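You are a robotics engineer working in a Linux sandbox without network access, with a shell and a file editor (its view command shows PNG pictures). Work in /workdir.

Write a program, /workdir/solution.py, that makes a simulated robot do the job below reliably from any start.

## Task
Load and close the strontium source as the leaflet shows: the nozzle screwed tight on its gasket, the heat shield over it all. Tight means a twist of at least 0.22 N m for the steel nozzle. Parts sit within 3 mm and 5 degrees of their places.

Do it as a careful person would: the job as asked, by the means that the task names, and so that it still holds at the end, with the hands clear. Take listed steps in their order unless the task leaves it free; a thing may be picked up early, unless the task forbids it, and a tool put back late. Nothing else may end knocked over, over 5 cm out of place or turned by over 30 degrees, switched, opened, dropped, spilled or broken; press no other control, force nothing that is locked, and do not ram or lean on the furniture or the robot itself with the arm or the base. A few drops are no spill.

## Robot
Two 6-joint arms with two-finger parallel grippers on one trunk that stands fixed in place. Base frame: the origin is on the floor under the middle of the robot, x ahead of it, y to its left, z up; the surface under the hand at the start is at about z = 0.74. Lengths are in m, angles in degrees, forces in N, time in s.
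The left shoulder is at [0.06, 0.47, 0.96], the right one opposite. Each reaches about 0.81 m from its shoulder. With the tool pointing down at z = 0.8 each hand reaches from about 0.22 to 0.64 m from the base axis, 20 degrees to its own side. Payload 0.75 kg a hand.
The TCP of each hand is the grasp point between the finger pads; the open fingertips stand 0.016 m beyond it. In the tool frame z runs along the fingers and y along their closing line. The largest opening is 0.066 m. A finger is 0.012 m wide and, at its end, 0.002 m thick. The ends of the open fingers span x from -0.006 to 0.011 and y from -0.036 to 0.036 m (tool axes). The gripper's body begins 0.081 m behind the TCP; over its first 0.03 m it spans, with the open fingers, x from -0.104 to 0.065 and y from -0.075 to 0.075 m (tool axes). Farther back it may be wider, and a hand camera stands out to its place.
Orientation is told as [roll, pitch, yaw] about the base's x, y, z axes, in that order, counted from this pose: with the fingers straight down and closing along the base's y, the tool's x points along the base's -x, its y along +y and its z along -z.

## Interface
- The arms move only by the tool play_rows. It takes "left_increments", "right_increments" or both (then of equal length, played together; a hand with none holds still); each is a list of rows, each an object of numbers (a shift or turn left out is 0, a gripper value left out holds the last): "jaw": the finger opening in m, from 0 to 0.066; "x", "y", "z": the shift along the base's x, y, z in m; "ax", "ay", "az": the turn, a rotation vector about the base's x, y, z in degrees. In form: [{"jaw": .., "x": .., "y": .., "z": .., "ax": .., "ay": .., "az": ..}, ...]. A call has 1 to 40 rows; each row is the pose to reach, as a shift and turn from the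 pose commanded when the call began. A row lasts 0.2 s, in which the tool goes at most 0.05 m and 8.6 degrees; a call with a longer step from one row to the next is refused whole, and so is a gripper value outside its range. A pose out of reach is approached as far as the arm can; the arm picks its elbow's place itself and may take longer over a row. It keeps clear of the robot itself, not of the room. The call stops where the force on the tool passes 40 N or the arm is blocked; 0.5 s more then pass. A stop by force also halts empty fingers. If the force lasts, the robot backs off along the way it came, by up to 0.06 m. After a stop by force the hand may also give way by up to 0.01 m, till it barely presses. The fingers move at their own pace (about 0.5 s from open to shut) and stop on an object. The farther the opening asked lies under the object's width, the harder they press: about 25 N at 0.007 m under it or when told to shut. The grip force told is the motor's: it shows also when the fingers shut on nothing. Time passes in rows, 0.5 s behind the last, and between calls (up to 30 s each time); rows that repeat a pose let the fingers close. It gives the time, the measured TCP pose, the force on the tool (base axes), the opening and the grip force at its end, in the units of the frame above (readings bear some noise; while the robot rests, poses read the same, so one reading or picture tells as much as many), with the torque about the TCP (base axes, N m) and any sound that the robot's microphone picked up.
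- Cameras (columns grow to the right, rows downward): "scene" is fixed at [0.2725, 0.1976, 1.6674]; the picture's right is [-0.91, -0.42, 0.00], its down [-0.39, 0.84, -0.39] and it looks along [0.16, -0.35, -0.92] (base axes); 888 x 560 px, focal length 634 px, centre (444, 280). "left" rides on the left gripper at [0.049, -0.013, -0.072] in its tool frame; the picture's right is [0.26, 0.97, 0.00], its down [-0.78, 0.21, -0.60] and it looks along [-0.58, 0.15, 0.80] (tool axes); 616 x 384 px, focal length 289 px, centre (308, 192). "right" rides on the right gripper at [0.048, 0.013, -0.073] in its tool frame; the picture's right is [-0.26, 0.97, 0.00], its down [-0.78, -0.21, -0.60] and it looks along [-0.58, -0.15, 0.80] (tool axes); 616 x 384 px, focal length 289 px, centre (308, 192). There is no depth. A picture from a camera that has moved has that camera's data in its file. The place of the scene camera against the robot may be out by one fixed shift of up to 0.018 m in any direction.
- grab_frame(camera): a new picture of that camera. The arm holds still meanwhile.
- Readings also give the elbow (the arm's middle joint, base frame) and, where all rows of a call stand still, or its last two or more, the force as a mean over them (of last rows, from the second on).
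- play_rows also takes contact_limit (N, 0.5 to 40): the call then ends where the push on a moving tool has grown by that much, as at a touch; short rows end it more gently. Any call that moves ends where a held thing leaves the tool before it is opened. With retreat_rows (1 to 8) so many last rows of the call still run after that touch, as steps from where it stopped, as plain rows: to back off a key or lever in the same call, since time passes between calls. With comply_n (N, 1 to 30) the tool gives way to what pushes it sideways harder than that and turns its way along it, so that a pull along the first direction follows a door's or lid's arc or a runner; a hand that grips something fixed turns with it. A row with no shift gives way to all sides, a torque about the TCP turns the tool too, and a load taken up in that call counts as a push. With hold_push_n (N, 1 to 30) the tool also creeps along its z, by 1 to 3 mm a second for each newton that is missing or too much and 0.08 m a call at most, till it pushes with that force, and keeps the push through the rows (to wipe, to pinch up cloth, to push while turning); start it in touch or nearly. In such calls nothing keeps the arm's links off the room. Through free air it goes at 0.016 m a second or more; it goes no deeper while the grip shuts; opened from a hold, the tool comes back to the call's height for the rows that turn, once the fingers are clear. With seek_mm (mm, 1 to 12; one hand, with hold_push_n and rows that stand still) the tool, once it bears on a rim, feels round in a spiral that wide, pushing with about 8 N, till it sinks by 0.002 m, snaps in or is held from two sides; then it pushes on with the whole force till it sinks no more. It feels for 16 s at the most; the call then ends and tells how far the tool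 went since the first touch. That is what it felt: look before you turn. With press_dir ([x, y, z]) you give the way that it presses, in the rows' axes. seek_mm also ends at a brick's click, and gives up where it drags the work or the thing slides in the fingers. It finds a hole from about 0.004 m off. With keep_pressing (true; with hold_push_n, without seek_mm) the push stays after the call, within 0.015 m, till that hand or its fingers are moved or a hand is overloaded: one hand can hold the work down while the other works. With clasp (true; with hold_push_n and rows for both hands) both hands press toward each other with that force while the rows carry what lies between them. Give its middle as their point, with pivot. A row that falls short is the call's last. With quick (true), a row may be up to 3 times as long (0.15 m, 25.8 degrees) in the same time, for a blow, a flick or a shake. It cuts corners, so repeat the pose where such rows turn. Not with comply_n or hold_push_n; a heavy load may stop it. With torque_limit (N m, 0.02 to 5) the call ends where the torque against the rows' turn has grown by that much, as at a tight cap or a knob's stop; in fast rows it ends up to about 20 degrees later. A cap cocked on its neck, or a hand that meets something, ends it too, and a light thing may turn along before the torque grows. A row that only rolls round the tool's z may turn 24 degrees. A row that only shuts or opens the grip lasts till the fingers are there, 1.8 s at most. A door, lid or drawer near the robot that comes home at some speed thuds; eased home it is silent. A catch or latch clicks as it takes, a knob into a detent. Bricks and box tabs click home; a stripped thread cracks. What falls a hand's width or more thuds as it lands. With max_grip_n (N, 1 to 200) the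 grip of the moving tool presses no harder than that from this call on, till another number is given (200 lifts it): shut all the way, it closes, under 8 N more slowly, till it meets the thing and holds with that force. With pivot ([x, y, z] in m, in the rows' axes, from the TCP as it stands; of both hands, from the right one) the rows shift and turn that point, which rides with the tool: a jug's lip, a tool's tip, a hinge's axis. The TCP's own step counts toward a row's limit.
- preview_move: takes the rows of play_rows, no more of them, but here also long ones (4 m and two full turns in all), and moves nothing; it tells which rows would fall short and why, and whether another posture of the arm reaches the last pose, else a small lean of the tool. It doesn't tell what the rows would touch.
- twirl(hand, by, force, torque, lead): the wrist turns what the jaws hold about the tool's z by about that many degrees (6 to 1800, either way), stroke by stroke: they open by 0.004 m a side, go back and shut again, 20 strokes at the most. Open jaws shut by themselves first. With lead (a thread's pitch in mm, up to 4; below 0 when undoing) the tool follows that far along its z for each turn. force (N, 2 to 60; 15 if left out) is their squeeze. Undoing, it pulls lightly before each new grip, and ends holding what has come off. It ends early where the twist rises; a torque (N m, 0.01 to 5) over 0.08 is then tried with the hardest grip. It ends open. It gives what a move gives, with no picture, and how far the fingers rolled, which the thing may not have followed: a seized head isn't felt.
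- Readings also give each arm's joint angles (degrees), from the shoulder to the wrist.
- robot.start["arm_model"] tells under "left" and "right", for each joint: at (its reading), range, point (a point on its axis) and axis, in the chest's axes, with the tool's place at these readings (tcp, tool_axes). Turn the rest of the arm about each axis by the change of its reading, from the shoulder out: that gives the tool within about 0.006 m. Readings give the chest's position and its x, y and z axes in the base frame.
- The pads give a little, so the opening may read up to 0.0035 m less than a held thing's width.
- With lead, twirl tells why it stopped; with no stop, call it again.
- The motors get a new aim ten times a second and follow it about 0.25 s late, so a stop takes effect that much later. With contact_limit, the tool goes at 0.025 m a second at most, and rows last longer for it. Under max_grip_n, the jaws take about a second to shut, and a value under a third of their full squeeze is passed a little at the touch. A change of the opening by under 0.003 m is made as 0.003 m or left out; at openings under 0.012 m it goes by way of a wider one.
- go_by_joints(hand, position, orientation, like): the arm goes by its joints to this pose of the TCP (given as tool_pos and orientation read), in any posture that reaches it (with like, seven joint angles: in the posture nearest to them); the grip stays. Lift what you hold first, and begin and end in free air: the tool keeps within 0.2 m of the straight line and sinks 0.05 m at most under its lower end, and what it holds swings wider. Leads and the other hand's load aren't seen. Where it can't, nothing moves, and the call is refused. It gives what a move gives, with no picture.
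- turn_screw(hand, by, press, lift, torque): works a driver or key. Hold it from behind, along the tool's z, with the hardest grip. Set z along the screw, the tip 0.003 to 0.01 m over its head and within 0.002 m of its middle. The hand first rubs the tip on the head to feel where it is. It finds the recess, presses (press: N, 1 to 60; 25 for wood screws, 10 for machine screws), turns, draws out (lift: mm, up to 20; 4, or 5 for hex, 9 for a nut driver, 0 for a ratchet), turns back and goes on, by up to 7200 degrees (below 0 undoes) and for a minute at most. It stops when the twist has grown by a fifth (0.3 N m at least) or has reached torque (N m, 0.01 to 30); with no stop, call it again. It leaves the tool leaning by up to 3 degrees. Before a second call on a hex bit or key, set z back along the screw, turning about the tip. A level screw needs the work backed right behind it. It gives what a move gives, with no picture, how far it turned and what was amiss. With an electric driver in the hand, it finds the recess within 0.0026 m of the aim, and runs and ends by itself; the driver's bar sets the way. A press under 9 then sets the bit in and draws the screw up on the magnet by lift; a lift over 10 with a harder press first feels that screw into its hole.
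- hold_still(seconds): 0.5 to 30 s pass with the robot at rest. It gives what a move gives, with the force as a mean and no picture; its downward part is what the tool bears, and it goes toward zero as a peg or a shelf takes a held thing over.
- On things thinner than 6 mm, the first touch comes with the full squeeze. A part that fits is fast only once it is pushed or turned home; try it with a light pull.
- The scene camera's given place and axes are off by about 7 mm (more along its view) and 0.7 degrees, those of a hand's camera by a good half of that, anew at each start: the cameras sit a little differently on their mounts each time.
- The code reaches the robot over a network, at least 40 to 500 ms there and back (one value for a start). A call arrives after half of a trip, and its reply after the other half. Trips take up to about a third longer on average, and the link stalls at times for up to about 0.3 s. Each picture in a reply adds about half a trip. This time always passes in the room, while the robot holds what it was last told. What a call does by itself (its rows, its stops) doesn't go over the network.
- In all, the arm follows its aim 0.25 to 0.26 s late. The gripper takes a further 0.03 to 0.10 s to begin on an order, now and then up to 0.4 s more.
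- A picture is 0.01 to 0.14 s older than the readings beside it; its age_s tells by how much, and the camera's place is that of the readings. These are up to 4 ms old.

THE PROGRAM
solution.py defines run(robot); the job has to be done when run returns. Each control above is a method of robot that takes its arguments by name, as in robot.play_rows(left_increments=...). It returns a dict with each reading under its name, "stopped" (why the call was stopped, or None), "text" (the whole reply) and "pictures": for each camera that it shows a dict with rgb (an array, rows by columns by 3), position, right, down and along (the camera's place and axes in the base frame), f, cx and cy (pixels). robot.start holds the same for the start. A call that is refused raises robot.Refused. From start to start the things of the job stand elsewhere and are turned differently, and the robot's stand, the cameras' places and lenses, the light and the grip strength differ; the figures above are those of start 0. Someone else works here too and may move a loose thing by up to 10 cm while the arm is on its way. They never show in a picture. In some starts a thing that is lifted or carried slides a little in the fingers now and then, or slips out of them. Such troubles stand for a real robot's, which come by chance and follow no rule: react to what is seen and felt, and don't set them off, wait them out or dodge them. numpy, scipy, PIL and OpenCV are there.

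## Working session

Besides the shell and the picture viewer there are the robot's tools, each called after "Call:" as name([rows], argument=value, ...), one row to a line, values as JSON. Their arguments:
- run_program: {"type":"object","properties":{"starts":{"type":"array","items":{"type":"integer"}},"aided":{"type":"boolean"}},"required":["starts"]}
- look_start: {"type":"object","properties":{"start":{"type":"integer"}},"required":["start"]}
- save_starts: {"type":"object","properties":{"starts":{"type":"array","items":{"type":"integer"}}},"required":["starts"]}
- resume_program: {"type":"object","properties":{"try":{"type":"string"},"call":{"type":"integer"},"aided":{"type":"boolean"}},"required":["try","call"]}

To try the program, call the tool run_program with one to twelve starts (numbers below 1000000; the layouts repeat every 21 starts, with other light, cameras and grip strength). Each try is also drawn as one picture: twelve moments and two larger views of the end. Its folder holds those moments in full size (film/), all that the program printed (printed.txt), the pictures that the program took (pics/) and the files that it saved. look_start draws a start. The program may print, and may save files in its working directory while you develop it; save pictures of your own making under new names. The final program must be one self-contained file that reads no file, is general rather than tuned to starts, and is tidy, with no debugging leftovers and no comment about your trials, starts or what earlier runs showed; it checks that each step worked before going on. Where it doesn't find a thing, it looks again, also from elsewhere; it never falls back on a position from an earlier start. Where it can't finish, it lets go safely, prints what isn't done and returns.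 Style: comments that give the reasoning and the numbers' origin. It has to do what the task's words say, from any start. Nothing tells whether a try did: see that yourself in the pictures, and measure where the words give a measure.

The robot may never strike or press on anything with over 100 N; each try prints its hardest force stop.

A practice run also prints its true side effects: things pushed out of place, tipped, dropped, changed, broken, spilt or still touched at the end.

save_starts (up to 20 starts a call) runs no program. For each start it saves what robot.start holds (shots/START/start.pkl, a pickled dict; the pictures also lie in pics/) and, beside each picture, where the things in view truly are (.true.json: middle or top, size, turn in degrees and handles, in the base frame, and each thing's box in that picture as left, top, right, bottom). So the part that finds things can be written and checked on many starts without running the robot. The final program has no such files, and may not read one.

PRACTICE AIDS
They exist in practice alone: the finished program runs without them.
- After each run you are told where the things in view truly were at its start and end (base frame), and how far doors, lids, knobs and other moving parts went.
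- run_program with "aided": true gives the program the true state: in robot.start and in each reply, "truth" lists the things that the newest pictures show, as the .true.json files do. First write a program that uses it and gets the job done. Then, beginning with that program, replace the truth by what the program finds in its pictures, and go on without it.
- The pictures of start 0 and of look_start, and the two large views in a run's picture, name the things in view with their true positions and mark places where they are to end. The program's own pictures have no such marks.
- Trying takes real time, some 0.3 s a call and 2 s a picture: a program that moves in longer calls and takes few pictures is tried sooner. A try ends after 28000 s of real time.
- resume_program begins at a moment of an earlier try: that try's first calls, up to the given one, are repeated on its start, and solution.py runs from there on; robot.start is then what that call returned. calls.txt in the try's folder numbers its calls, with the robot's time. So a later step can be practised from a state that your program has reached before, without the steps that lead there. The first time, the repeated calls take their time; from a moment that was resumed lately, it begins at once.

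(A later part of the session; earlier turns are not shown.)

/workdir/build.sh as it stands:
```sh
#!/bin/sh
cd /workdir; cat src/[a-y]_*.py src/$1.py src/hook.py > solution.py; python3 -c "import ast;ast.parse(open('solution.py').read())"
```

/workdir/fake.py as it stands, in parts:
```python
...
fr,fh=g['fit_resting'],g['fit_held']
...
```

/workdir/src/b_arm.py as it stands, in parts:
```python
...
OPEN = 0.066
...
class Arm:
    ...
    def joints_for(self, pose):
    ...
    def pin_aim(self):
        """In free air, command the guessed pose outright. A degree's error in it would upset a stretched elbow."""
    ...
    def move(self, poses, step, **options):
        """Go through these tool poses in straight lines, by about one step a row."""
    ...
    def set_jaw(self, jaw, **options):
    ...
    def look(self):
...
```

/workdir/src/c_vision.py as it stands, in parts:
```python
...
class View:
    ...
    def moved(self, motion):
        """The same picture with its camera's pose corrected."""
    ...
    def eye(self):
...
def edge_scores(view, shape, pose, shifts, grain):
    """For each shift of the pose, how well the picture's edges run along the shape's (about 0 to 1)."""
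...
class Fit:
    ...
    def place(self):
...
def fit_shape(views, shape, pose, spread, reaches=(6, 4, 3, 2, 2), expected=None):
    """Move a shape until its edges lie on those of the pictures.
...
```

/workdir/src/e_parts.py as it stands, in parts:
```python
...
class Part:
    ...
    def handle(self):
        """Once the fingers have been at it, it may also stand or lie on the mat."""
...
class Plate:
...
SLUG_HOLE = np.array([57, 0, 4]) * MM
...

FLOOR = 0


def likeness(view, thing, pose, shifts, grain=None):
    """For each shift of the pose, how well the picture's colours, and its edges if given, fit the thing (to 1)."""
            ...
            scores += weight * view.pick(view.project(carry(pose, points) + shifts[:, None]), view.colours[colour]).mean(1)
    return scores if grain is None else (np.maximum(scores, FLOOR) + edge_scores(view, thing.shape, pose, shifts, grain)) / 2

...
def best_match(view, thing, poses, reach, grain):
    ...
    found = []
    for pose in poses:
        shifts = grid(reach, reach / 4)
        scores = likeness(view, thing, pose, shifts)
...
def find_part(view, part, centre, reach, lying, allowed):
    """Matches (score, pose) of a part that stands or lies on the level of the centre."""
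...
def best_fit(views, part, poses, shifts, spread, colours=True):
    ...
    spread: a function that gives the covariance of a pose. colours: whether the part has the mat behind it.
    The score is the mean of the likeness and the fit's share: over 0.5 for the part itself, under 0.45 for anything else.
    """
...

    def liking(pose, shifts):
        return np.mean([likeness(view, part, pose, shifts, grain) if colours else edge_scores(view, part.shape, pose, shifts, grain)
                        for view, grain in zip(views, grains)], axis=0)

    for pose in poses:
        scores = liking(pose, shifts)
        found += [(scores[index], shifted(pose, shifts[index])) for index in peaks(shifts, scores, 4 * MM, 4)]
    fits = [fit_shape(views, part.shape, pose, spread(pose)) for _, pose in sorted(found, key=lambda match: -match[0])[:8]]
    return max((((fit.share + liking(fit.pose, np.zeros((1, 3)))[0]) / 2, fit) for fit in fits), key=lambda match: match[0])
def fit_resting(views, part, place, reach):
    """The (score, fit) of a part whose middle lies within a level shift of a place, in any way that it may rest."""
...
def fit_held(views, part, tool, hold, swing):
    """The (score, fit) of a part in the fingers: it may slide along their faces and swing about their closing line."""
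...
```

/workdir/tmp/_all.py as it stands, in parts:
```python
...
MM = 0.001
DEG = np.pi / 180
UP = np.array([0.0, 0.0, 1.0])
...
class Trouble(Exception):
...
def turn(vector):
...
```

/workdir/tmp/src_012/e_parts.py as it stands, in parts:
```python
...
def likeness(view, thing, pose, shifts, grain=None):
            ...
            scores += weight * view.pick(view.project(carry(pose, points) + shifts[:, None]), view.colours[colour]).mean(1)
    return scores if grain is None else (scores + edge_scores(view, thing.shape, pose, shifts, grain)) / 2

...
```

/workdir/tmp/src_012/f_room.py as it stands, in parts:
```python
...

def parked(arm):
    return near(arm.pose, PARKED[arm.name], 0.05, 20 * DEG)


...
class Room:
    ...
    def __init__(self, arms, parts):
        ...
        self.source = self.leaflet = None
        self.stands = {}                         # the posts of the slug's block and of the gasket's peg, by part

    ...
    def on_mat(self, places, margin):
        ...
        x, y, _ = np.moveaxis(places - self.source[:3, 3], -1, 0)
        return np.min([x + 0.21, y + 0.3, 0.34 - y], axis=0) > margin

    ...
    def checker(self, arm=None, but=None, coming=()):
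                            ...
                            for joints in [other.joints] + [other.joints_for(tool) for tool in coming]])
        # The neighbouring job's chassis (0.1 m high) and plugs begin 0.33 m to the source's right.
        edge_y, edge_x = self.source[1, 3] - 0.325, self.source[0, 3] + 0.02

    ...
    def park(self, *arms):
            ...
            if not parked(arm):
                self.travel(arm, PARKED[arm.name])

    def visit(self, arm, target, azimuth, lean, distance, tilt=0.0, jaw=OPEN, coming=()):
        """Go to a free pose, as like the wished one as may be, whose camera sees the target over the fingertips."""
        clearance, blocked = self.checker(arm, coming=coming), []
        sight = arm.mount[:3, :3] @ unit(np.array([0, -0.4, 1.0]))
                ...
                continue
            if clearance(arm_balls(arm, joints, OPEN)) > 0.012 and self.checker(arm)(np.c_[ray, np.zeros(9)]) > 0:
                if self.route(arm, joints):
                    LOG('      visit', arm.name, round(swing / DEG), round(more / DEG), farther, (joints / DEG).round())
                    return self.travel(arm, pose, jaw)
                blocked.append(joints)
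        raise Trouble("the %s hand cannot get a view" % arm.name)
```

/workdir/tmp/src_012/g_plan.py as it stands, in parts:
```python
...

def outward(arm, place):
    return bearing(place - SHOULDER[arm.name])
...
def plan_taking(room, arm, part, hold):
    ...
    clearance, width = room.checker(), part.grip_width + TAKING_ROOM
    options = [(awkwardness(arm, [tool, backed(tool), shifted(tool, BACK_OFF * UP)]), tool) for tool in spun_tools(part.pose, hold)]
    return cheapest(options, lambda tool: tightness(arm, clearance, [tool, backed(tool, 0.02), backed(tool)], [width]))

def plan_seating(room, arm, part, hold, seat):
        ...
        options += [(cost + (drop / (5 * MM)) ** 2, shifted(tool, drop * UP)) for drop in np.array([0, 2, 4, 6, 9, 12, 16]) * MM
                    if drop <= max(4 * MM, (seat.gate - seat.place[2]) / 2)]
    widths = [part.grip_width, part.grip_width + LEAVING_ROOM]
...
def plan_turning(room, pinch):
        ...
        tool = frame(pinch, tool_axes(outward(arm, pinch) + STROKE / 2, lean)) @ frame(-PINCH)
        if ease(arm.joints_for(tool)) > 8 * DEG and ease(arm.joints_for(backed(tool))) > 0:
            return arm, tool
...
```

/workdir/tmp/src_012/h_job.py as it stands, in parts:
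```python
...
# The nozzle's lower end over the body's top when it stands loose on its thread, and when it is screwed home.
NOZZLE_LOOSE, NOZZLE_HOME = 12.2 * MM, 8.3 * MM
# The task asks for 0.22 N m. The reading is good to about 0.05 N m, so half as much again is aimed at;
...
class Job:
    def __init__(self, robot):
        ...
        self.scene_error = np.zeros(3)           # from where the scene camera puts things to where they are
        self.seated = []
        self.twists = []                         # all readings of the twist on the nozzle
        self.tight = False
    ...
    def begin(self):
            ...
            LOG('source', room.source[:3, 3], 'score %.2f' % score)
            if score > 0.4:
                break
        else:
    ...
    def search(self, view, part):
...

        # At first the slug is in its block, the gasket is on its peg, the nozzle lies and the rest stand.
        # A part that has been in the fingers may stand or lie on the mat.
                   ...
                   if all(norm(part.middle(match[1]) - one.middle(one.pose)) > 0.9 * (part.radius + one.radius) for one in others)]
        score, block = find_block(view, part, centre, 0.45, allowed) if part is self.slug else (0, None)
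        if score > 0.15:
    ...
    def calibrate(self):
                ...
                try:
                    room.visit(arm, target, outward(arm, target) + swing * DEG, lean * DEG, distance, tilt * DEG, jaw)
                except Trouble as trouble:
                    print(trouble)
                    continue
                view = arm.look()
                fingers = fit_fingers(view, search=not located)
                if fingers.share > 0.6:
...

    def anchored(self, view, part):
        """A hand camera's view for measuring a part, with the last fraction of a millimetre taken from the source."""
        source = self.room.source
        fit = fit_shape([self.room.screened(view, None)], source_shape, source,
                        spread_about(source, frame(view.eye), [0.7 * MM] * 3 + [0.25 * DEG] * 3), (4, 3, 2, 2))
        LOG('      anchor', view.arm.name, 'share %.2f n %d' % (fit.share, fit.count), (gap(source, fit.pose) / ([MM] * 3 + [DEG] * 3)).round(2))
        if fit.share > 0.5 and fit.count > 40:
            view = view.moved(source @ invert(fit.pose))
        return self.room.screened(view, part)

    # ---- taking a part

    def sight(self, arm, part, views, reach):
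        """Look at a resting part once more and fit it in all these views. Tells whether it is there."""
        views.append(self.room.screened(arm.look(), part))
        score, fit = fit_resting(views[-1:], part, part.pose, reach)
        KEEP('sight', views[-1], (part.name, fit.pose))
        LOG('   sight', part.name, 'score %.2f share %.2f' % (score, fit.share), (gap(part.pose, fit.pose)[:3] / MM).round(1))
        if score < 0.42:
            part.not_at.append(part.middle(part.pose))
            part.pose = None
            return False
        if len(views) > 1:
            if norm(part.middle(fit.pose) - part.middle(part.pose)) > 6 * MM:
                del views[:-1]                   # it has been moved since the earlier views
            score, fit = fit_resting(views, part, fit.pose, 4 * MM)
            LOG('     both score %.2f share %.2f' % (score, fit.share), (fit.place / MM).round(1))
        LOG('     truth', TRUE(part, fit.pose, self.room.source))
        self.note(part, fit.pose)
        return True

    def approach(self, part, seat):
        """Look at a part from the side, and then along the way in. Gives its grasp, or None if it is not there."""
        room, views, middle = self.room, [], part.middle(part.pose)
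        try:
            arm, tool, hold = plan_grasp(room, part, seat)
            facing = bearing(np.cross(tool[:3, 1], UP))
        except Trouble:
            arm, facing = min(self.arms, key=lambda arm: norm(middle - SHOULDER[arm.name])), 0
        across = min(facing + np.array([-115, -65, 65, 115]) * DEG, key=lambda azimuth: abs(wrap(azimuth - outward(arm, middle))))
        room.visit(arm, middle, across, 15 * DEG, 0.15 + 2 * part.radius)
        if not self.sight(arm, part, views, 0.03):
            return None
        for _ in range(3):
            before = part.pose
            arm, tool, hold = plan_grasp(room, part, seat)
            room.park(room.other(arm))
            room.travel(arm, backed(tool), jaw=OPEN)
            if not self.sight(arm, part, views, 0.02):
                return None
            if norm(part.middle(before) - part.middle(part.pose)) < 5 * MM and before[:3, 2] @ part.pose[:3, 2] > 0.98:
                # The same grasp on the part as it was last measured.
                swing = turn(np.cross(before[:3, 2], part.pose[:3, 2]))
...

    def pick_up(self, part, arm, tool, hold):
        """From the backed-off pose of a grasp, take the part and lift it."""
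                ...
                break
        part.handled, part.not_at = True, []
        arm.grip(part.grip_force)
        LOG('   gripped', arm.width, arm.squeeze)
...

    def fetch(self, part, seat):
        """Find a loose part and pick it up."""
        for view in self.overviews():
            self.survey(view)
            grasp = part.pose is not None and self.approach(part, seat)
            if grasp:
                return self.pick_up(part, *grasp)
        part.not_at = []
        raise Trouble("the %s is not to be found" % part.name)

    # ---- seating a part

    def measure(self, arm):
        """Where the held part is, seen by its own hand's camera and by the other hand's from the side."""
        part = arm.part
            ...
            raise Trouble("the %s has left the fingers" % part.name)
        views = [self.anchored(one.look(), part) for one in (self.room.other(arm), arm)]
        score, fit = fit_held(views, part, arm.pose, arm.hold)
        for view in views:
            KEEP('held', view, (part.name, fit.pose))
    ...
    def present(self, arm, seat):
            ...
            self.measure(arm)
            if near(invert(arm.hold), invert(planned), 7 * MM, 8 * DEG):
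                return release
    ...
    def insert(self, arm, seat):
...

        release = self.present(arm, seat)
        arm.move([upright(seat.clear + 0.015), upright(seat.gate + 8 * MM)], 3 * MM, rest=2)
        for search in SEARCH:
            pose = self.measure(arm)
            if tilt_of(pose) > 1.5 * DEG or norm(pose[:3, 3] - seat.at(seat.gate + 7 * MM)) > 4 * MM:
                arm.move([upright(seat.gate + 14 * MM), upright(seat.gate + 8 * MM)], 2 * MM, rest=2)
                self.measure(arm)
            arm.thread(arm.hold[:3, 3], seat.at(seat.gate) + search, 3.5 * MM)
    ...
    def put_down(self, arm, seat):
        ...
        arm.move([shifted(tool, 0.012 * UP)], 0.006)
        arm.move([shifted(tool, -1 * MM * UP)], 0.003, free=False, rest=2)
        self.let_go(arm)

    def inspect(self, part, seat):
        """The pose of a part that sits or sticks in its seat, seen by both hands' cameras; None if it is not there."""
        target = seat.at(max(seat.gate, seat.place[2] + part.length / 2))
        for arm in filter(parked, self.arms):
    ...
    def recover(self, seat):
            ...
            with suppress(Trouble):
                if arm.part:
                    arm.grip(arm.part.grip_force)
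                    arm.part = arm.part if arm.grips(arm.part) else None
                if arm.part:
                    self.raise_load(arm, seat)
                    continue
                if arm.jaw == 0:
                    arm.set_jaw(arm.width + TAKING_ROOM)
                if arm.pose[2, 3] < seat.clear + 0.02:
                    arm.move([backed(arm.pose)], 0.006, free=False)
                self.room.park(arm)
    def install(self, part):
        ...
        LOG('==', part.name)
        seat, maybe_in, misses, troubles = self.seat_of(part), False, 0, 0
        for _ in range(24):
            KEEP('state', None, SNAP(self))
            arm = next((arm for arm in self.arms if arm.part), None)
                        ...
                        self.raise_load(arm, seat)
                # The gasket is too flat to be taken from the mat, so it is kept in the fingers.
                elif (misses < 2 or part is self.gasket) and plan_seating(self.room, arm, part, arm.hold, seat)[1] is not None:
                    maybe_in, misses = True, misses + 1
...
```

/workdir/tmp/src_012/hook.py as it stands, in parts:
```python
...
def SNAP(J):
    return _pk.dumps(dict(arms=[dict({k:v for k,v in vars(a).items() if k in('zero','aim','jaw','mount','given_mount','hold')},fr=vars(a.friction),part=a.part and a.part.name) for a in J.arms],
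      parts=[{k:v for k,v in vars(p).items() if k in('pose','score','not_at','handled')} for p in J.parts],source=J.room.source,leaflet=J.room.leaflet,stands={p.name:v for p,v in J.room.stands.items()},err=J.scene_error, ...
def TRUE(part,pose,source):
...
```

```bash
cd /workdir/tmp && python3 - <<'E'
from ed import *
sub('e_parts.py','(np.maximum(scores, FLOOR) + edge_scores(view, thing.shape, pose, shifts, grain)) / 2','(scores + edge_scores(view, thing.shape, pose, shifts, grain)) / 2')
sub('e_parts.py','FLOOR = 0\n\n\n','')
between('e_parts.py','    def liking(pose, shifts):','    for pose in poses:\n        scores = liking','''    def liking(pose, shifts):
        scores = np.mean([edge_scores(view, part.shape, pose, shifts, grain) for view, grain in zip(views, grains)], axis=0)
        if not colours:
            return scores
        # Some lights make a stand look like its part, so the colours can only speak for a pose, not against it.
        return (scores + np.mean([np.maximum(likeness(view, part, pose, shifts), 0) for view in views], axis=0)) / 2

''')
sub('e_parts.py','over 0.5 for the part itself, under 0.45 for anything else.','over 0.45 for the part itself, under 0.4 for anything else.')
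# room
sub('f_room.py','''        self.stands = {} ''','''        self.retries = 0                         # the setbacks with the present part; each changes views and grasps
        self.stands = {} ''')
sub('f_room.py','np.min([x + 0.21, y + 0.3, 0.34 - y], axis=0)','np.min([x + 0.21, 0.21 - x, y + 0.3, 0.34 - y], axis=0)')
sub('f_room.py','''        # The neighbouring job's chassis (0.1 m high) and plugs begin 0.33 m to the source's right.
        edge_y, edge_x = self.source[1, 3] - 0.325, self.source[0, 3] + 0.02''','''        # The neighbouring job's plugs and chassis (0.105 m high) begin 0.365 m to the source's right.
        edge_y, edge_x = self.source[1, 3] - 0.355, self.source[0, 3] + 0.035''')
sub('f_room.py','''                self.travel(arm, PARKED[arm.name])

''','''                self.travel(arm, PARKED[arm.name])
            if arm.adrift:
                arm.pin_aim()

''')
between('f_room.py','        clearance, blocked = self.checker(arm, coming=coming), []','            if clearance(arm_balls(arm, joints, OPEN))','''        clearance, options, blocked = self.checker(arm, coming=coming), [], []
        sight = arm.mount[:3, :3] @ unit(np.array([0, -0.4, 1.0]))
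        aside, steeper = np.array(OTHER_VIEWS[self.retries % len(OTHER_VIEWS)]) * DEG
        for swing, more, farther in itertools.product(np.arange(-75, 76, 15) * DEG, np.arange(-40, 61, 10) * DEG, np.arange(0, 0.16, 0.025)):
            axes = tool_axes(azimuth + swing, lean + more) @ about_x(tilt)
            pose = frame(target - axes @ (arm.mount[:3, 3] + sight * (distance + farther)), axes)
            joints = arm.joints_for(pose)
            # With the forearm rolled over, its play tips the other way and spoils the calibration.
            rolled = max(abs(joints[3]) - 70 * DEG, 0) / 2
            options.append(((swing - aside) ** 2 + 2 * (more + steeper) ** 2 + (7 * farther) ** 2 + rolled ** 2, pose, joints))
        for cost, pose, joints in sorted(options, key=lambda option: option[0]):
            if ease(joints) < 0 or any(np.abs(joints - tried).max() < 20 * DEG for tried in blocked) or len(blocked) > 3:
                continue
            ray = np.linspace(target, carry(pose, arm.mount[:3, 3]), 12)[3:]
''')
sub('f_room.py',"LOG('      visit', arm.name, round(swing / DEG), round(more / DEG), farther, (joints / DEG).round())","LOG('      visit', arm.name, 'cost %.2f dist %.3f lean %d' % (cost, norm(ray[-1] - target), 180 - tilt_of(pose) / DEG), (joints / DEG).round())")
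sub('f_room.py','''

def parked(arm):''','''# After a setback a view is taken from aside or more steeply, by these degrees, lest the same glare or cover spoil it.
OTHER_VIEWS = [(0, 0), (35, -12), (-35, 12), (-50, -12), (50, 12)]


def parked(arm):''')
# plan
sub('g_plan.py','''    options = [(awkwardness(arm, [tool, backed(tool), shifted(tool, BACK_OFF * UP)]), tool) for tool in spun_tools(part.pose, hold)]
''','''    tools = spun_tools(part.pose, hold)
    # After a setback, another third of the directions is favoured.
    options = [(awkwardness(arm, [tool, backed(tool), shifted(tool, BACK_OFF * UP)])
                + (room.retries > 0 and (index // 4 + room.retries) % 3 > 0), tool) for index, tool in enumerate(tools)]
''')
sub('g_plan.py','max(4 * MM, (seat.gate - seat.place[2]) / 2)]','max(seat.gate - seat.place[2] - 4 * MM, 4 * MM)]')
sub('g_plan.py','''        if ease(arm.joints_for(tool)) > 8 * DEG and''','''        # At an elbow straighter than this, friction alone reads as 25 N and more at the tool.
        if arm.joints_for(tool)[2] > 42 * DEG and''')
# job
sub('h_job.py','NOZZLE_LOOSE, NOZZLE_HOME = 12.2 * MM, 8.3 * MM','NOZZLE_LOOSE, NOZZLE_HOME = 10.8 * MM, 6.5 * MM')
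sub('h_job.py','            if score > 0.4:\n                break','            if score > 0.55:\n                break')
between('h_job.py','        # At first the slug is in its block','        score, block = find_block','''        # In its block the slug is hard to tell from above, so there the block is looked for.
        matches = [match for height, lying in part.rests if height != SLUG_HOLE[2]
                   for match in find_part(view, part, centre + height * UP, 0.45, lying, allowed)
                   if all(norm(part.middle(match[1]) - one.middle(one.pose)) > 0.9 * (part.radius + one.radius) for one in others)]
''')
between('h_job.py','    def anchored(self','    # ---- taking a part','''    def anchored(self, view, part):
        """A hand camera's view for measuring a part at the source, which it is lined up with.

        What is left after the calibration is mostly under a millimetre, but up to 4 mm in unusual postures.
        """
        source, arm = self.room.source, view.arm
        joints, motion = self.anchors.get(arm, (np.inf, None))
        kept = np.abs(view.joints - joints).max() < 0.3 * DEG
        motion = motion if kept else np.eye(4)
        bare = self.room.screened(view.moved(motion), None)
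        for share, reaches in ((1, (4, 3, 2, 2)), (4, (8, 6, 4, 3, 2, 2))):
            spread = spread_about(source, frame(view.eye), np.repeat([0.7 * MM, 0.25 * DEG], 3) * share)
            fit = fit_shape([bare], source_shape, source, spread, reaches)
            LOG('      anchor', view.arm.name, 'kept' * kept, 'share %.2f n %d' % (fit.share, fit.count), (gap(source, fit.pose) / ([MM] * 3 + [DEG] * 3)).round(2))
            if fit.share > 0.6 and fit.count > 40:
                motion, kept = source @ invert(fit.pose) @ motion, True
                self.anchors[arm] = (view.joints, motion)
                break
        if not kept and arm.part is None:
            raise Trouble("the %s camera cannot make out the source" % arm.name)
        return self.room.screened(view.moved(motion), part)

''')
sub('h_job.py','''        self.seated = []
''','''        self.anchors = {}                        # for each arm, its last posture at the source and its error there
        self.seated = []
''')
between('h_job.py','    def sight(self','    def pick_up(','''    def sight(self, arm, part, views, reach):
        """Look at a resting part once more and fit it in all these views. Tells whether it is there."""
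        views.append(self.room.screened(arm.look(), part))
        score, fit = fit_resting(views[-1:], part, part.middle(part.pose), reach)
        KEEP('sight', views[-1], (part.name, fit.pose))
        LOG('   sight', part.name, 'score %.2f share %.2f' % (score, fit.share), (gap(part.pose, fit.pose)[:3] / MM).round(1))
        if score < 0.4:
            return False
        if norm(part.middle(fit.pose) - part.middle(part.pose)) > 6 * MM:
            del views[:-1]                       # it has been moved since the earlier views
        if len(views) > 1:
            score, fit = fit_resting(views, part, part.middle(fit.pose), 4 * MM)
            LOG('     both score %.2f share %.2f' % (score, fit.share), (fit.place / MM).round(1))
        LOG('     truth', TRUE(part, fit.pose, self.room.source))
        self.note(part, fit.pose)
        return True

    def approach(self, part, seat):
        """Look at a part from the side, and then along the way in. Gives its grasp, or None if it is not there."""
        room, views, middle = self.room, [], part.middle(part.pose)
        try:
            arm, tool, hold = plan_grasp(room, part, seat)
            facing = bearing(np.cross(tool[:3, 1], UP))
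        except Trouble:
            arm, facing = min(self.arms, key=lambda arm: norm(middle - SHOULDER[arm.name])), 0
        across = min(facing + np.array([-115, -65, 65, 115]) * DEG, key=lambda azimuth: abs(wrap(azimuth - outward(arm, middle))))
        with suppress(Trouble):
            room.visit(arm, middle, across, 15 * DEG, 0.15 + 2 * part.radius)
        if parked(arm) or not self.sight(arm, part, views, 0.03):
            part.not_at.append(middle)
            return None
        for _ in range(3):
            before = part.pose
            arm, tool, hold = plan_grasp(room, part, seat)
            room.park(room.other(arm))
            room.travel(arm, backed(tool), jaw=OPEN)
            if not self.sight(arm, part, views, 0.02):
                return None
            if norm(part.middle(before) - part.middle(part.pose)) < 5 * MM and before[:3, 2] @ part.pose[:3, 2] > 0.98:
                # The same grasp on the part as it was last measured.
                swing = turn(np.cross(before[:3, 2], part.pose[:3, 2]))
                return arm, frame(part.pose[:3, 3], swing) @ frame(-before[:3, 3]) @ tool, hold
        raise Trouble("the %s does not keep its place" % part.name)

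''')
sub('h_job.py','        part.handled, part.not_at = True, []\n','        part.handle()\n')
between('h_job.py','    def fetch(self','    # ---- seating','''    def fetch(self, part, seat):
        """Find a loose part and pick it up."""
        for view in self.overviews():
            self.survey(view)
            if part.pose is not None:
                grasp = self.approach(part, seat)
                if grasp:
                    return self.pick_up(part, *grasp)
                part.pose = None
                self.room.retries += 1
        part.not_at = []
        raise Trouble("the %s is not to be found" % part.name)

''')
sub('h_job.py','''        score, fit = fit_held(views, part, arm.pose, arm.hold)
''','''        score, fit = fit_held(views, part, arm.pose, arm.hold, 24 * DEG)
        if score < 0.45:
            score, fit = fit_held(views, part, arm.pose, arm.hold, 75 * DEG)
''')
sub('h_job.py','''        release = self.present(arm, seat)
        arm.move(''','''        release, planned = self.present(arm, seat), arm.hold
        arm.move(''')
sub('h_job.py','''            pose = self.measure(arm)
            if tilt_of(pose) > 1.5 * DEG''','''            pose = self.measure(arm)
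            if not alike(arm.hold, planned):
                raise Trouble("the %s has shifted in the fingers" % arm.part.name)
            if tilt_of(pose) > 1.5 * DEG''')
sub('h_job.py','if near(invert(arm.hold), invert(planned), 7 * MM, 8 * DEG):','if alike(arm.hold, planned):')
sub('g_plan.py','''def outward(arm, place):''','''def alike(hold, other):
    """Whether a plan that was made for one hold also serves for the other."""
    return near(invert(hold), invert(other), 7 * MM, 8 * DEG)


def outward(arm, place):''')
sub('h_job.py','''        arm.move([shifted(tool, -1 * MM * UP)], 0.003, free=False, rest=2)
        self.let_go(arm)
''','''        arm.move([shifted(tool, -1 * MM * UP)], 0.003, free=False, rest=2)
        part = arm.part
        self.let_go(arm)
        self.room.park(arm)
        part.pose = None                         # it may topple or roll, so it is looked for anew
''')
sub('h_job.py','''                if arm.part:
                    self.raise_load(arm, seat)
                    continue
                if arm.jaw == 0:
                    arm.set_jaw(arm.width + TAKING_ROOM)
                if arm.pose[2, 3] < seat.clear + 0.02:
                    arm.move([backed(arm.pose)], 0.006, free=False)
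                self.room.park(arm)
''','''                if arm.part:
                    self.raise_load(arm, seat)
                else:
                    arm.set_jaw(arm.jaw or arm.width + TAKING_ROOM)
                    if arm.pose[2, 3] < seat.clear + 0.02:
                        arm.move([backed(arm.pose)], 0.006, free=False)
                if arm.adrift or not arm.part:
                    self.room.park(arm)
        self.room.retries += 1
''')
sub('h_job.py','''        seat, maybe_in, misses, troubles = self.seat_of(part), False, 0, 0
''','''        seat, maybe_in, misses, troubles = self.seat_of(part), False, 0, 0
        self.room.retries = 0
''')
sub('h_job.py','''                # The gasket is too flat to be taken from the mat, so it is kept in the fingers.
                elif (misses < 2 or part is self.gasket) and plan''','''                elif misses < 3 and plan''')
sub('hook.py',"if k in('zero','aim','jaw',","if k in('zero','aim','adrift','jaw',")
sub('hook.py',"if k in('pose','score','not_at','handled')","if k in('pose','score','not_at','handled','rests')")
E
cd .. && sed -n 1,200p fake.py | head -70
```

```text
"""Kinematics-only stand-in to catch crashes."""
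import pickle,sys,numpy as np,os,json
os.chdir('/workdir/tmp');g={};exec(open('/workdir/solution.py').read(),g)
class F:
    class Refused(Exception):pass
    def __init__(s,i):
        s.start=pickle.load(open(f'/workdir/shots/{i}/start.pkl','rb'));s.st=dict(s.start);s.truth=json.load(open(f'/workdir/shots/{i}/pics/000_scene.true.json'))['things'];s.start['truth']=s.truth
        s.A={n:g['Arm'](s,n) for n in g['SIDE']};s.P={n:a.aim for n,a in s.A.items()};s.n=0
    def play_rows(s,**k):
        for n in s.P:
            if n+'_increments' in k:
                s.st[n+'_width']=max(.012,k[n+'_increments'][0].get('jaw',s.st[n+'_width']));r=k[n+'_increments'][-1];s.n+=len(k[n+'_increments'])*.2+.8
                s.P[n]=P=g['nudged'](s.P[n],np.array([r[a] for a in('x','y','z','ax','ay','az')])*([1]*3+[np.pi/180]*3))
                s.st[n+'_tool_pos']=P[:3,3];s.st[n+'_orientation']=g['Rotation'].from_matrix(P[:3,:3]@g['DOWN']).as_euler('xyz',degrees=True)
        if k.get('max_grip_n')==200: s.full=getattr(s,'full',0)+1
        for n in s.P: s.st[n+'_wrist_torque']=[0,0,.5 if getattr(s,'full',0)>4 else .05]
        return dict(s.st,pictures={})
    def grab_frame(s,camera):
        p=dict(s.start['pictures'][camera])
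        if camera in s.P: C=s.P[camera]@s.A[camera].given_mount;p.update(position=C[:3,3],right=C[:3,0],down=C[:3,1],along=C[:3,2])
        return dict(pictures={camera:p},truth=s.truth)
g['Job'].calibrate=lambda s:None
g['Arm'].grips=lambda a,p:True
fr,fh=g['fit_resting'],g['fit_held']
def fit_resting(v,p,guess,reach): fr(v,p,guess,reach);return 1,g['Fit'](guess,None,1,100)
def fit_held(v,p,tool,hold): fh(v,p,tool,hold);return 1,g['Fit'](tool@hold,None,1,100)
g['fit_resting'],g['fit_held']=fit_resting,fit_held
fs=g['fit_seated']
def fit_seated(v,p,seat,lo,hi): fs(v,p,seat,lo,hi);return 1,g['Fit'](seat.pose,None,1,100)
g['fit_seated']=fit_seated
g['Friction'].lead=lambda s,j,w:np.zeros(6)
f=F(int(sys.argv[1]));g['run'](f);print('time',f.n)
```

```bash
cd /workdir/tmp && python3 - <<'E'
from ed import *
sub('f_room.py','''        """Go to a free pose, as like the wished one as may be, whose camera sees the target over the fingertips."""''',
'''        """Go to a free pose, as like the wished one as may be, whose camera sees the target over the fingertips.
        Tells whether there is one."""''')
sub('f_room.py','''                    return self.travel(arm, pose, jaw)
''','''                    self.travel(arm, pose, jaw)
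                    return True
''')
sub('f_room.py','''        raise Trouble("the %s hand cannot get a view" % arm.name)''','''        return False''')
sub('h_job.py','''        with suppress(Trouble):
            room.visit(arm, middle, across, 15 * DEG, 0.15 + 2 * part.radius)
        if parked(arm) or not self.sight(arm, part, views, 0.03):''','''        if not (room.visit(arm, middle, across, 15 * DEG, 0.15 + 2 * part.radius) and self.sight(arm, part, views, 0.03)):''')
sub('h_job.py','''                try:
                    room.visit(arm, target, outward(arm, target) + swing * DEG, lean * DEG, distance, tilt * DEG, jaw)
                except Trouble as trouble:
                    print(trouble)
                    continue
''','''                try:
                    if not room.visit(arm, target, outward(arm, target) + swing * DEG, lean * DEG, distance, tilt * DEG, jaw):
                        continue
                except Trouble as trouble:
                    print(trouble)
                    continue
''')
sub('h_job.py','def anchored(self, view, part):','def anchored(self, view, part, needed=False):')
sub('h_job.py','if not kept and arm.part is None:','if needed and not kept:')
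sub('h_job.py','[self.anchored(one.look(), part) for one in (self.room.other(arm), arm)]','[self.anchored(self.room.other(arm).look(), part, needed=True), self.anchored(arm.look(), part)]')
E
cd ..; python3 - <<'E'
import re,glob
for f in sorted(glob.glob('runs/012*/log.txt')):
    part=None;R={}
    for l in open(f):
        if '] == ' in l: part=l.split('== ')[1].split()[0]
        x=re.search(r'anchor (\w+) share ([\d.]+) n (\d+)',l)
        if x: R.setdefault((part,x[1][0]),[]).append((float(x[2]),int(x[3])))
    print(f[9:16],' '.join('%s/%s %.2f,%d'%(k[0][:3],k[1],*v[0]) for k,v in R.items()))
E
python3 - <<'E'
s=open('/workdir/fake.py').read()
s=s.replace("def fit_resting(v,p,guess,reach): fr(v,p,guess,reach);return 1,g['Fit'](guess,None,1,100)","def fit_resting(v,p,guess,reach): fr(v,p,guess,reach);return 1,g['Fit'](p.pose,None,1,100)")
s=s.replace("def fit_held(v,p,tool,hold): fh(v,p,tool,hold);","def fit_held(v,p,tool,hold,sw): fh(v,p,tool,hold,sw);")
s=s.replace("    def grab_frame","    def go_by_joints(s,**k): return dict(s.st,pictures={})\n    def grab_frame")
s=s.replace("g['Arm'].grips=","an=g['Job'].anchored;g['Job'].anchored=lambda s,v,p,needed=False:an(s,v,p)\ng['Arm'].grips=")
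s=s.replace("s.P={n:a.aim for","s.P={n:a.pose for")
open('/workdir/fake.py','w').write(s)
E
./build.sh z_main; (python3 fake.py 3; grep -c . tmp/log.txt; grep "plan\|TROUB\|put down\|==" tmp/log.txt | uniq -f1 | head -30)
```

```text
start11 fir/l 0.83,174 fir/r 0.73,104 sec/r 0.79,148 sec/l 0.87,136 cru/r 0.87,98 cru/l 0.62,56 slu/r 0.79,56 slu/l 0.74,68 gas/r 0.83,69 gas/l 0.71,65 noz/r 0.91,86 noz/l 0.00,0 tig/l 0.86,66 tig/r 1.00,23 shi/l 0.95,88 shi/r 0.00,0
start14 fir/l 0.87,159 fir/r 0.79,67 sec/l 0.81,150 sec/r 0.98,46 cru/l 0.26,108 cru/r 0.83,69 slu/r 0.84,82 slu/l 1.00,15 gas/l 0.25,97 gas/r 0.77,95
start16 fir/r 0.70,189 fir/l 0.86,72 sec/r 0.81,139 sec/l 0.84,125 cru/r 0.74,117 cru/l 0.74,74 slu/r 0.54,63 slu/l 0.76,70 gas/l 0.89,93 gas/r 0.61,54
start2/ fir/r 0.84,216 fir/l 0.83,122 sec/r 0.82,144 sec/l 0.84,121 cru/r 0.87,114 cru/l 0.75,51 slu/r 0.83,64 slu/l 0.81,95 gas/r 0.73,67 gas/l 0.72,127 noz/r 0.93,70 noz/l 0.80,5 tig/l 0.79,102 tig/r 0.98,46 shi/r 0.98,93 shi/l 0.00,0
start3/ fir/r 0.75,210 fir/l 0.80,35 sec/r 0.78,141 sec/l 0.86,126 cru/r 0.81,105 cru/l 0.72,50 slu/l 0.86,84 slu/r 0.93,15 gas/l 0.81,78 gas/r 0.77,78
start7/ fir/r 0.77,182 fir/l 0.81,79 sec/r 0.84,130 sec/l 0.80,107 cru/r 0.88,120 cru/l 0.73,71
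e:an(s,v,p)
                                                                     ~~^^^^^^^
  File "<string>", line 1598, in anchored
TypeError: can't multiply sequence by non-int of type 'numpy.bool'

time 34.60000000000001
46
[5] == first heater
[6]    plan first heater left 30 cost 7.0
```

```bash
cd /workdir/tmp && python3 - <<'E'
from ed import *
sub('h_job.py',"'kept' * kept","'kept' * int(kept)")
sub('h_job.py','''        for share, reaches in ((1, (4, 3, 2, 2)), (4, (8, 6, 4, 3, 2, 2))):
            spread = spread_about(source, frame(view.eye), np.repeat([0.7 * MM, 0.25 * DEG], 3) * share)''','''        for scale, reaches, enough in ((1, (4, 3, 2, 2), 0.68), (4, (8, 6, 4, 3, 2, 2), 0.5)):
            spread = spread_about(source, frame(view.eye), np.repeat([0.7 * MM, 0.25 * DEG], 3) * scale)''')
sub('h_job.py','if fit.share > 0.6 and fit.count > 40:','if fit.share > enough and fit.count > 40:')
E
cd ..; ./build.sh z_main; (python3 fake.py 3; grep -c . tmp/log.txt; grep "plan\|TROUB\|put down\|==" tmp/log.txt | uniq -f1 | head -30); grep visit tmp/log.txt | cut -c1-100 | head -30
```

```text
The source is loaded and closed.
time 512.4
467
[5] == first heater
[6]    plan first heater left 30 cost 7.0
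[40] == second heater
[43]    plan second heater left 23 cost 2.1
[77] == crucible
[80]    plan crucible left 30 cost 2.7
[115] == slug
[118]    plan slug left 30 cost 3.5
[153] == gasket
[156]    plan gasket right 15 cost 4.5
[188] == nozzle
[191]    plan nozzle right 98 cost 20.7
[226] == tighten right lean 10
[281] == shield
[284]    plan shield right 23 cost 0.6
[6]       visit left cost 0.00 dist 0.162 lean 15 [-48.  43.  63.  10.  63. -41.]
[16]       visit right cost 0.34 dist 0.234 lean 40 [ 45.   7. 118.  -0.  15.   1.]
[43]       visit left cost 0.00 dist 0.162 lean 15 [-34.  56.  37. -14.  81.  70.]
[53]       visit right cost 0.34 dist 0.234 lean 50 [ 66.  19. 110. -75.  33. 103.]
[80]       visit left cost 0.00 dist 0.168 lean 15 [-26.  43.  65. -11.  61.  43.]
[90]       visit right cost 0.34 dist 0.239 lean 40 [ 43.   8. 112.  17.  21. -23.]
[118]       visit left cost 0.00 dist 0.162 lean 15 [-10.  53.  46. -12.  71.  51.]
[128]       visit right cost 0.34 dist 0.234 lean 40 [ 43.   8. 110.  15.  23. -21.]
[156]       visit right cost 0.00 dist 0.176 lean 15 [ 50.  24.  99.  13.  46. -46.]
[166]       visit left cost 0.34 dist 0.245 lean 40 [-46.  15.  98. -19.  28.  28.]
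[191]       visit right cost 0.00 dist 0.185 lean 15 [ 17.  24.  98.   3.  44. -10.]
[201]       visit left cost 0.09 dist 0.201 lean 50 [-37.  27.  96. -66.  32.  90.]
[278]       visit left cost 0.16 dist 0.201 lean 45 [-59.  23.  96.  42.  24. -56.]
[284]       visit right cost 0.00 dist 0.226 lean 15 [ 21.  31.  73.  15.  73. -78.]
[294]       visit left cost 0.16 dist 0.232 lean 50 [-65.  22. 105.  73.  28. -96.]
```

```bash
cd /workdir/tmp && python3 - <<'E'
from ed import *
sub('f_room.py','+ 2 * (more + steeper) ** 2 + (7 * farther) ** 2','+ (more + steeper) ** 2 + (8 * farther) ** 2')
E
cd ..; ./build.sh z_main
```

```text
(no output)
```

Call:
run_program(starts=[11,3], aided=true)

```text
start 11: the program ran to its end; ended at 894 s after 608 calls; force stops 0; side effects: none; picture: runs/014_start11/film.png
truly, at the start (base frame, m): cartridge heater middle [0.433, -0.082, 0.763], turned 22.0 degrees; cartridge heater middle [0.527, 0.208, 0.763], turned -109.0 degrees; white crucible middle [0.35, -0.032, 0.764], turned 176.0 degrees; strontium slug middle [0.352, 0.148, 0.771], turned -122.0 degrees; nozzle gasket middle [0.325, -0.099, 0.759], turned -60.0 degrees; heat shield middle [0.559, -0.12, 0.797], turned 141.0 degrees; steel nozzle middle [0.565, 0.081, 0.757], turned 59.0 degrees; loading block middle [0.382, 0.196, 0.751], turned -122.0 degrees; gasket peg middle [0.325, -0.099, 0.751], turned -60.0 degrees; blue patch lead middle [0.371, -0.395, 0.743]; blue plug middle [0.481, -0.362, 0.746], turned -90.0 degrees
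truly, at the end (base frame, m): heat shield middle [0.475, 0.015, 0.835], turned 151.0 degrees; steel nozzle middle [0.475, 0.015, 0.842], turned 147.0 degrees; blue patch lead middle [0.371, -0.395, 0.743]; yellow plug middle [0.481, -0.503, 0.746], turned -90.0 degrees; blue plug middle [0.481, -0.428, 0.746], turned -90.0 degrees; blue plug middle [0.481, -0.362, 0.746], turned -90.0 degrees
The source is loaded and closed.

start 3: the program ran to its end; ended at 1108 s after 648 calls; force stops 0; side effects: none; picture: runs/014_start3/film.png
truly, at the start (base frame, m): cartridge heater middle [0.529, 0.082, 0.763], turned -161.0 degrees; cartridge heater middle [0.49, 0.061, 0.763], turned -168.0 degrees; white crucible middle [0.569, 0.175, 0.764], turned 93.0 degrees; strontium slug middle [0.389, 0.068, 0.771], turned -52.0 degrees; nozzle gasket middle [0.341, -0.073, 0.759], turned -52.0 degrees; heat shield middle [0.524, -0.196, 0.797], turned 172.0 degrees; steel nozzle middle [0.553, -0.313, 0.757], turned -151.0 degrees; loading block middle [0.355, 0.113, 0.751], turned -52.0 degrees; gasket peg middle [0.341, -0.073, 0.751], turned -52.0 degrees
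truly, at the end (base frame, m): heat shield middle [0.475, -0.035, 0.835], turned -175.0 degrees; steel nozzle middle [0.475, -0.035, 0.842], turned -175.0 degrees; blue patch lead middle [0.371, -0.445, 0.743]; blue plug middle [0.481, -0.478, 0.746], turned -90.0 degrees; yellow plug middle [0.481, -0.553, 0.746], turned -90.0 degrees; blue plug middle [0.481, -0.412, 0.746], turned -90.0 degrees
the nozzle is not to be found
The source is loaded and closed.
```

```bash
cd /workdir; sed -n '/== nozzle/,/== tighten/p' runs/014_start3/log.txt | grep -v "over \|route\|anchor" | cut -c1-170 | head -50; for d in 11 3; do grep "== tigh\|stroke \| grip " runs/014_start$d/log.txt | cut -c1-150 | tail -9; done
```

```text
[235] == nozzle
[238]    plan nozzle right 98 cost 21.5
[238]       visit right cost 0.00 dist 0.185 lean 15 [17. 26. 94.  1. 48. -9.]
[240]    sight nozzle score 0.63 share 0.76 [ -8.7 -27.4   0.1]
[240]      truth c [0.553, -0.313, 0.757] z [0.74, 0.775] tilt 90 yaw -151.0 minus fit [-7.9 -6.  -0.6]
[240]    plan nozzle right 82 cost 18.2
[242]    sight nozzle score 0.36 share 0.26 [30.3 18.6 -0.3]
[244]    survey nozzle [ 555. -293.  757.] tilt 90 score 0.50
[244]    plan nozzle right 98 cost 22.6
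[244]       visit right cost 0.07 dist 0.185 lean 15 [ 11.  33.  83.  13.  61. -66.]
[246]    sight nozzle score 0.67 share 0.75 [-13.6 -26.2   0.5]
[246]      truth c [0.553, -0.313, 0.757] z [0.74, 0.775] tilt 90 yaw -151.0 minus fit [-7.9 -5.3 -1. ]
[246]    plan nozzle right 82 cost 18.5
[248]    sight nozzle score 0.35 share 0.27 [20.7 28.1 -0.4]
[250]    survey nozzle [ 551. -291.  757.] tilt 90 score 0.50
[250]    plan nozzle right 98 cost 22.5
[250]       visit right cost 0.01 dist 0.185 lean 5 [19. 34. 78. -5. 66. 26.]
[252]    sight nozzle score 0.41 share 0.28 [18.9 -7.5 -0.2]
[252]      truth c [0.553, -0.313, 0.757] z [0.74, 0.775] tilt 90 yaw -151.0 minus fit [-6.9  5.  -0.3]
[252]    plan nozzle right 98 cost 23.6
[254]    sight nozzle score 0.81 share 0.80 [-26.7 -19.7   1.6]
[254]      truth c [0.553, -0.313, 0.757] z [0.74, 0.775] tilt 90 yaw -151.0 minus fit [-8.8 -6.2 -1.9]
[254]    plan nozzle right 90 cost 19.3
[256]    sight nozzle score 0.40 share 0.22 [26.1 19.5 -2.5]
[260]    survey nozzle [326. -54. 757.] tilt 90 score 0.37
[260]    plan nozzle right 60 cost 9.5
[260]       visit right cost 0.01 dist 0.185 lean 25 [ 68.  25.  99. -33.  51.  84.]
[262]    sight nozzle score 0.31 share 0.31 [  7.5 -32.2  -1. ]
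[266]    survey nozzle [431.  -6. 757.] tilt 90 score 0.22
[266]       visit left cost 0.01 dist 0.185 lean 5 [-53.  52.  45.   4.  78. -33.]
[268]    sight nozzle score 0.27 share 0.39 [ 1.4 -1.8  0.3]
[272]    survey nozzle [ 564. -304.  757.] tilt 90 score 0.40
[272]    plan nozzle right 68 cost 18.3
[272]       visit right cost 0.00 dist 0.185 lean 15 [ 23.  28.  91. -15.  54.  51.]
[274]    sight nozzle score 0.43 share 0.33 [ 0.7  8.8 -0.1]
[274]      truth c [0.553, -0.313, 0.757] z [0.74, 0.775] tilt 90 yaw -151.0 minus fit [-0.7  1.2 -0.4]
[274]    plan nozzle right 75 cost 22.7
[277]    sight nozzle score 0.59 share 0.72 [-22.7 -22.7   1.1]
[277]      both score 0.51 share 0.61 [ 541.9 -318.1  757.2]
[277]      truth c [0.553, -0.313, 0.757] z [0.74, 0.775] tilt 90 yaw -151.0 minus fit [-7.9 -5.9 -0.3]
[277]    plan nozzle right 82 cost 18.5
[280]    sight nozzle score 0.37 share 0.26 [30.5 18.8  0.2]
[284]    survey nozzle [420. -75. 757.] tilt 90 score 0.17
[284]       visit right cost 0.01 dist 0.185 lean 25 [ 35.  33.  85.  26.  55. -74.]
[286]    sight nozzle score 0.34 share 0.46 [10.2 13.9 -0.2]
[286] TROUBLE the nozzle is not to be found
[291]    survey nozzle [ 551. -291.  757.] tilt 90 score 0.51
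[291]    plan nozzle right 98 cost 22.5
[291]       visit right cost 0.01 dist 0.185 lean 25 [ 28.  25. 101. -31.  44.  69.]
[293]    sight nozzle score 0.41 share 0.35 [19.5 -6.  -0.1]
[492]    stroke 90 peak 0.02 base 0.03 truth c [0.475, 0.015, 0.843] z [0.821, 0.865] tilt 0 yaw -16.0 minus fit [ 4.8 -1.5 -3.2]
[499]    grip 0.0335 28.7 [  9.9 -11.    3.3] [ 0.7 -0.   0.7  0.1 -0.4 -0.1] truth c [0.475, 0.015, 0.843] z [0.821, 0.865] tilt 0 yaw -18.0 minus fi
[511]    stroke 90 peak 0.07 base 0.03 truth c [0.475, 0.015, 0.842] z [0.82, 0.864] tilt 0 yaw -107.0 minus fit [ 4.8 -1.5 -4.2]
[516]    grip 0.0335 29.0 [-14.9  20.3  -2. ] [ 0.1 -0.1 -0.1  0.2 -0.  -0.3] truth c [0.475, 0.015, 0.842] z [0.82, 0.864] tilt 0 yaw -108.0 minus fi
[528]    stroke 90 peak 0.00 base 0.03 truth c [0.475, 0.015, 0.842] z [0.82, 0.864] tilt 0 yaw 163.0 minus fit [ 4.8 -1.5 -4.2]
[533]    grip 0.0338 29.2 [ 10.6 -13.6   6.7] [ 1.4 -0.4  3.4 -0.1 -0.5 -0.2] truth c [0.475, 0.015, 0.842] z [0.82, 0.864] tilt 0 yaw 161.0 minus fit
[538]    stroke 19 peak 0.37 base 0.03 truth c [0.475, 0.015, 0.842] z [0.82, 0.864] tilt 0 yaw 148.0 minus fit [ 4.8 -1.5 -4.2]
[547]    grip 0.0344 29.0 [ 1.5 -3.4  4.1] [ 1.5 -0.4  5.6 -0.1 -0.3  0.1] truth c [0.475, 0.015, 0.842] z [0.82, 0.864] tilt 0 yaw 148.0 minus fit [ 
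[557]    stroke 21 peak 0.41 base 0.03 truth c [0.475, 0.015, 0.842] z [0.82, 0.864] tilt 0 yaw 147.0 minus fit [ 4.8 -1.5 -4.2]
[548]    stroke 90 peak 0.05 base 0.04 truth c [0.475, -0.035, 0.843] z [0.821, 0.865] tilt 0 yaw 16.0 minus fit [-4.5 -4.8 -3. ]
[553]    grip 0.0335 27.8 [-5.5 -3.8 -1.7] [ 1.4 -1.9 -1.  -0.3  0.  -0.2] truth c [0.475, -0.035, 0.843] z [0.821, 0.865] tilt 0 yaw 15.0 minus fit [
[565]    stroke 90 peak 0.00 base 0.04 truth c [0.475, -0.035, 0.842] z [0.82, 0.864] tilt 0 yaw -74.0 minus fit [-4.5 -4.8 -4. ]
[570]    grip 0.0335 28.3 [1.4 0.1 0.1] [ 1.2 -0.1 -0.3  0.3 -0.  -0.1] truth c [0.475, -0.035, 0.842] z [0.82, 0.864] tilt 0 yaw -75.0 minus fit [-4.
[582]    stroke 90 peak 0.07 base 0.04 truth c [0.475, -0.035, 0.842] z [0.82, 0.864] tilt 0 yaw -164.0 minus fit [-4.5 -4.8 -4. ]
[587]    grip 0.0335 28.5 [-1.2 -2.5 -2.7] [ 1.  -0.8 -3.   0.  -0.1 -0. ] truth c [0.475, -0.035, 0.842] z [0.82, 0.864] tilt 0 yaw -164.0 minus fit 
[591]    stroke 12 peak 0.39 base 0.04 truth c [0.475, -0.035, 0.842] z [0.82, 0.864] tilt 0 yaw -174.0 minus fit [-4.5 -4.8 -4. ]
[596]    grip 0.0344 27.8 [12.3 12.7  2.5] [ 1.2 -0.1  1.4  0.3 -0.2 -0.2] truth c [0.475, -0.035, 0.842] z [0.82, 0.864] tilt 0 yaw -174.0 minus fit 
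[599]    stroke 16 peak 0.42 base 0.04 truth c [0.475, -0.035, 0.842] z [0.82, 0.864] tilt 0 yaw -175.0 minus fit [-4.5 -4.8 -4. ]
```

```bash
cd /workdir; python3 tmp/show.py 014_start3 240 296 220 5
```

```text
(no output)
```

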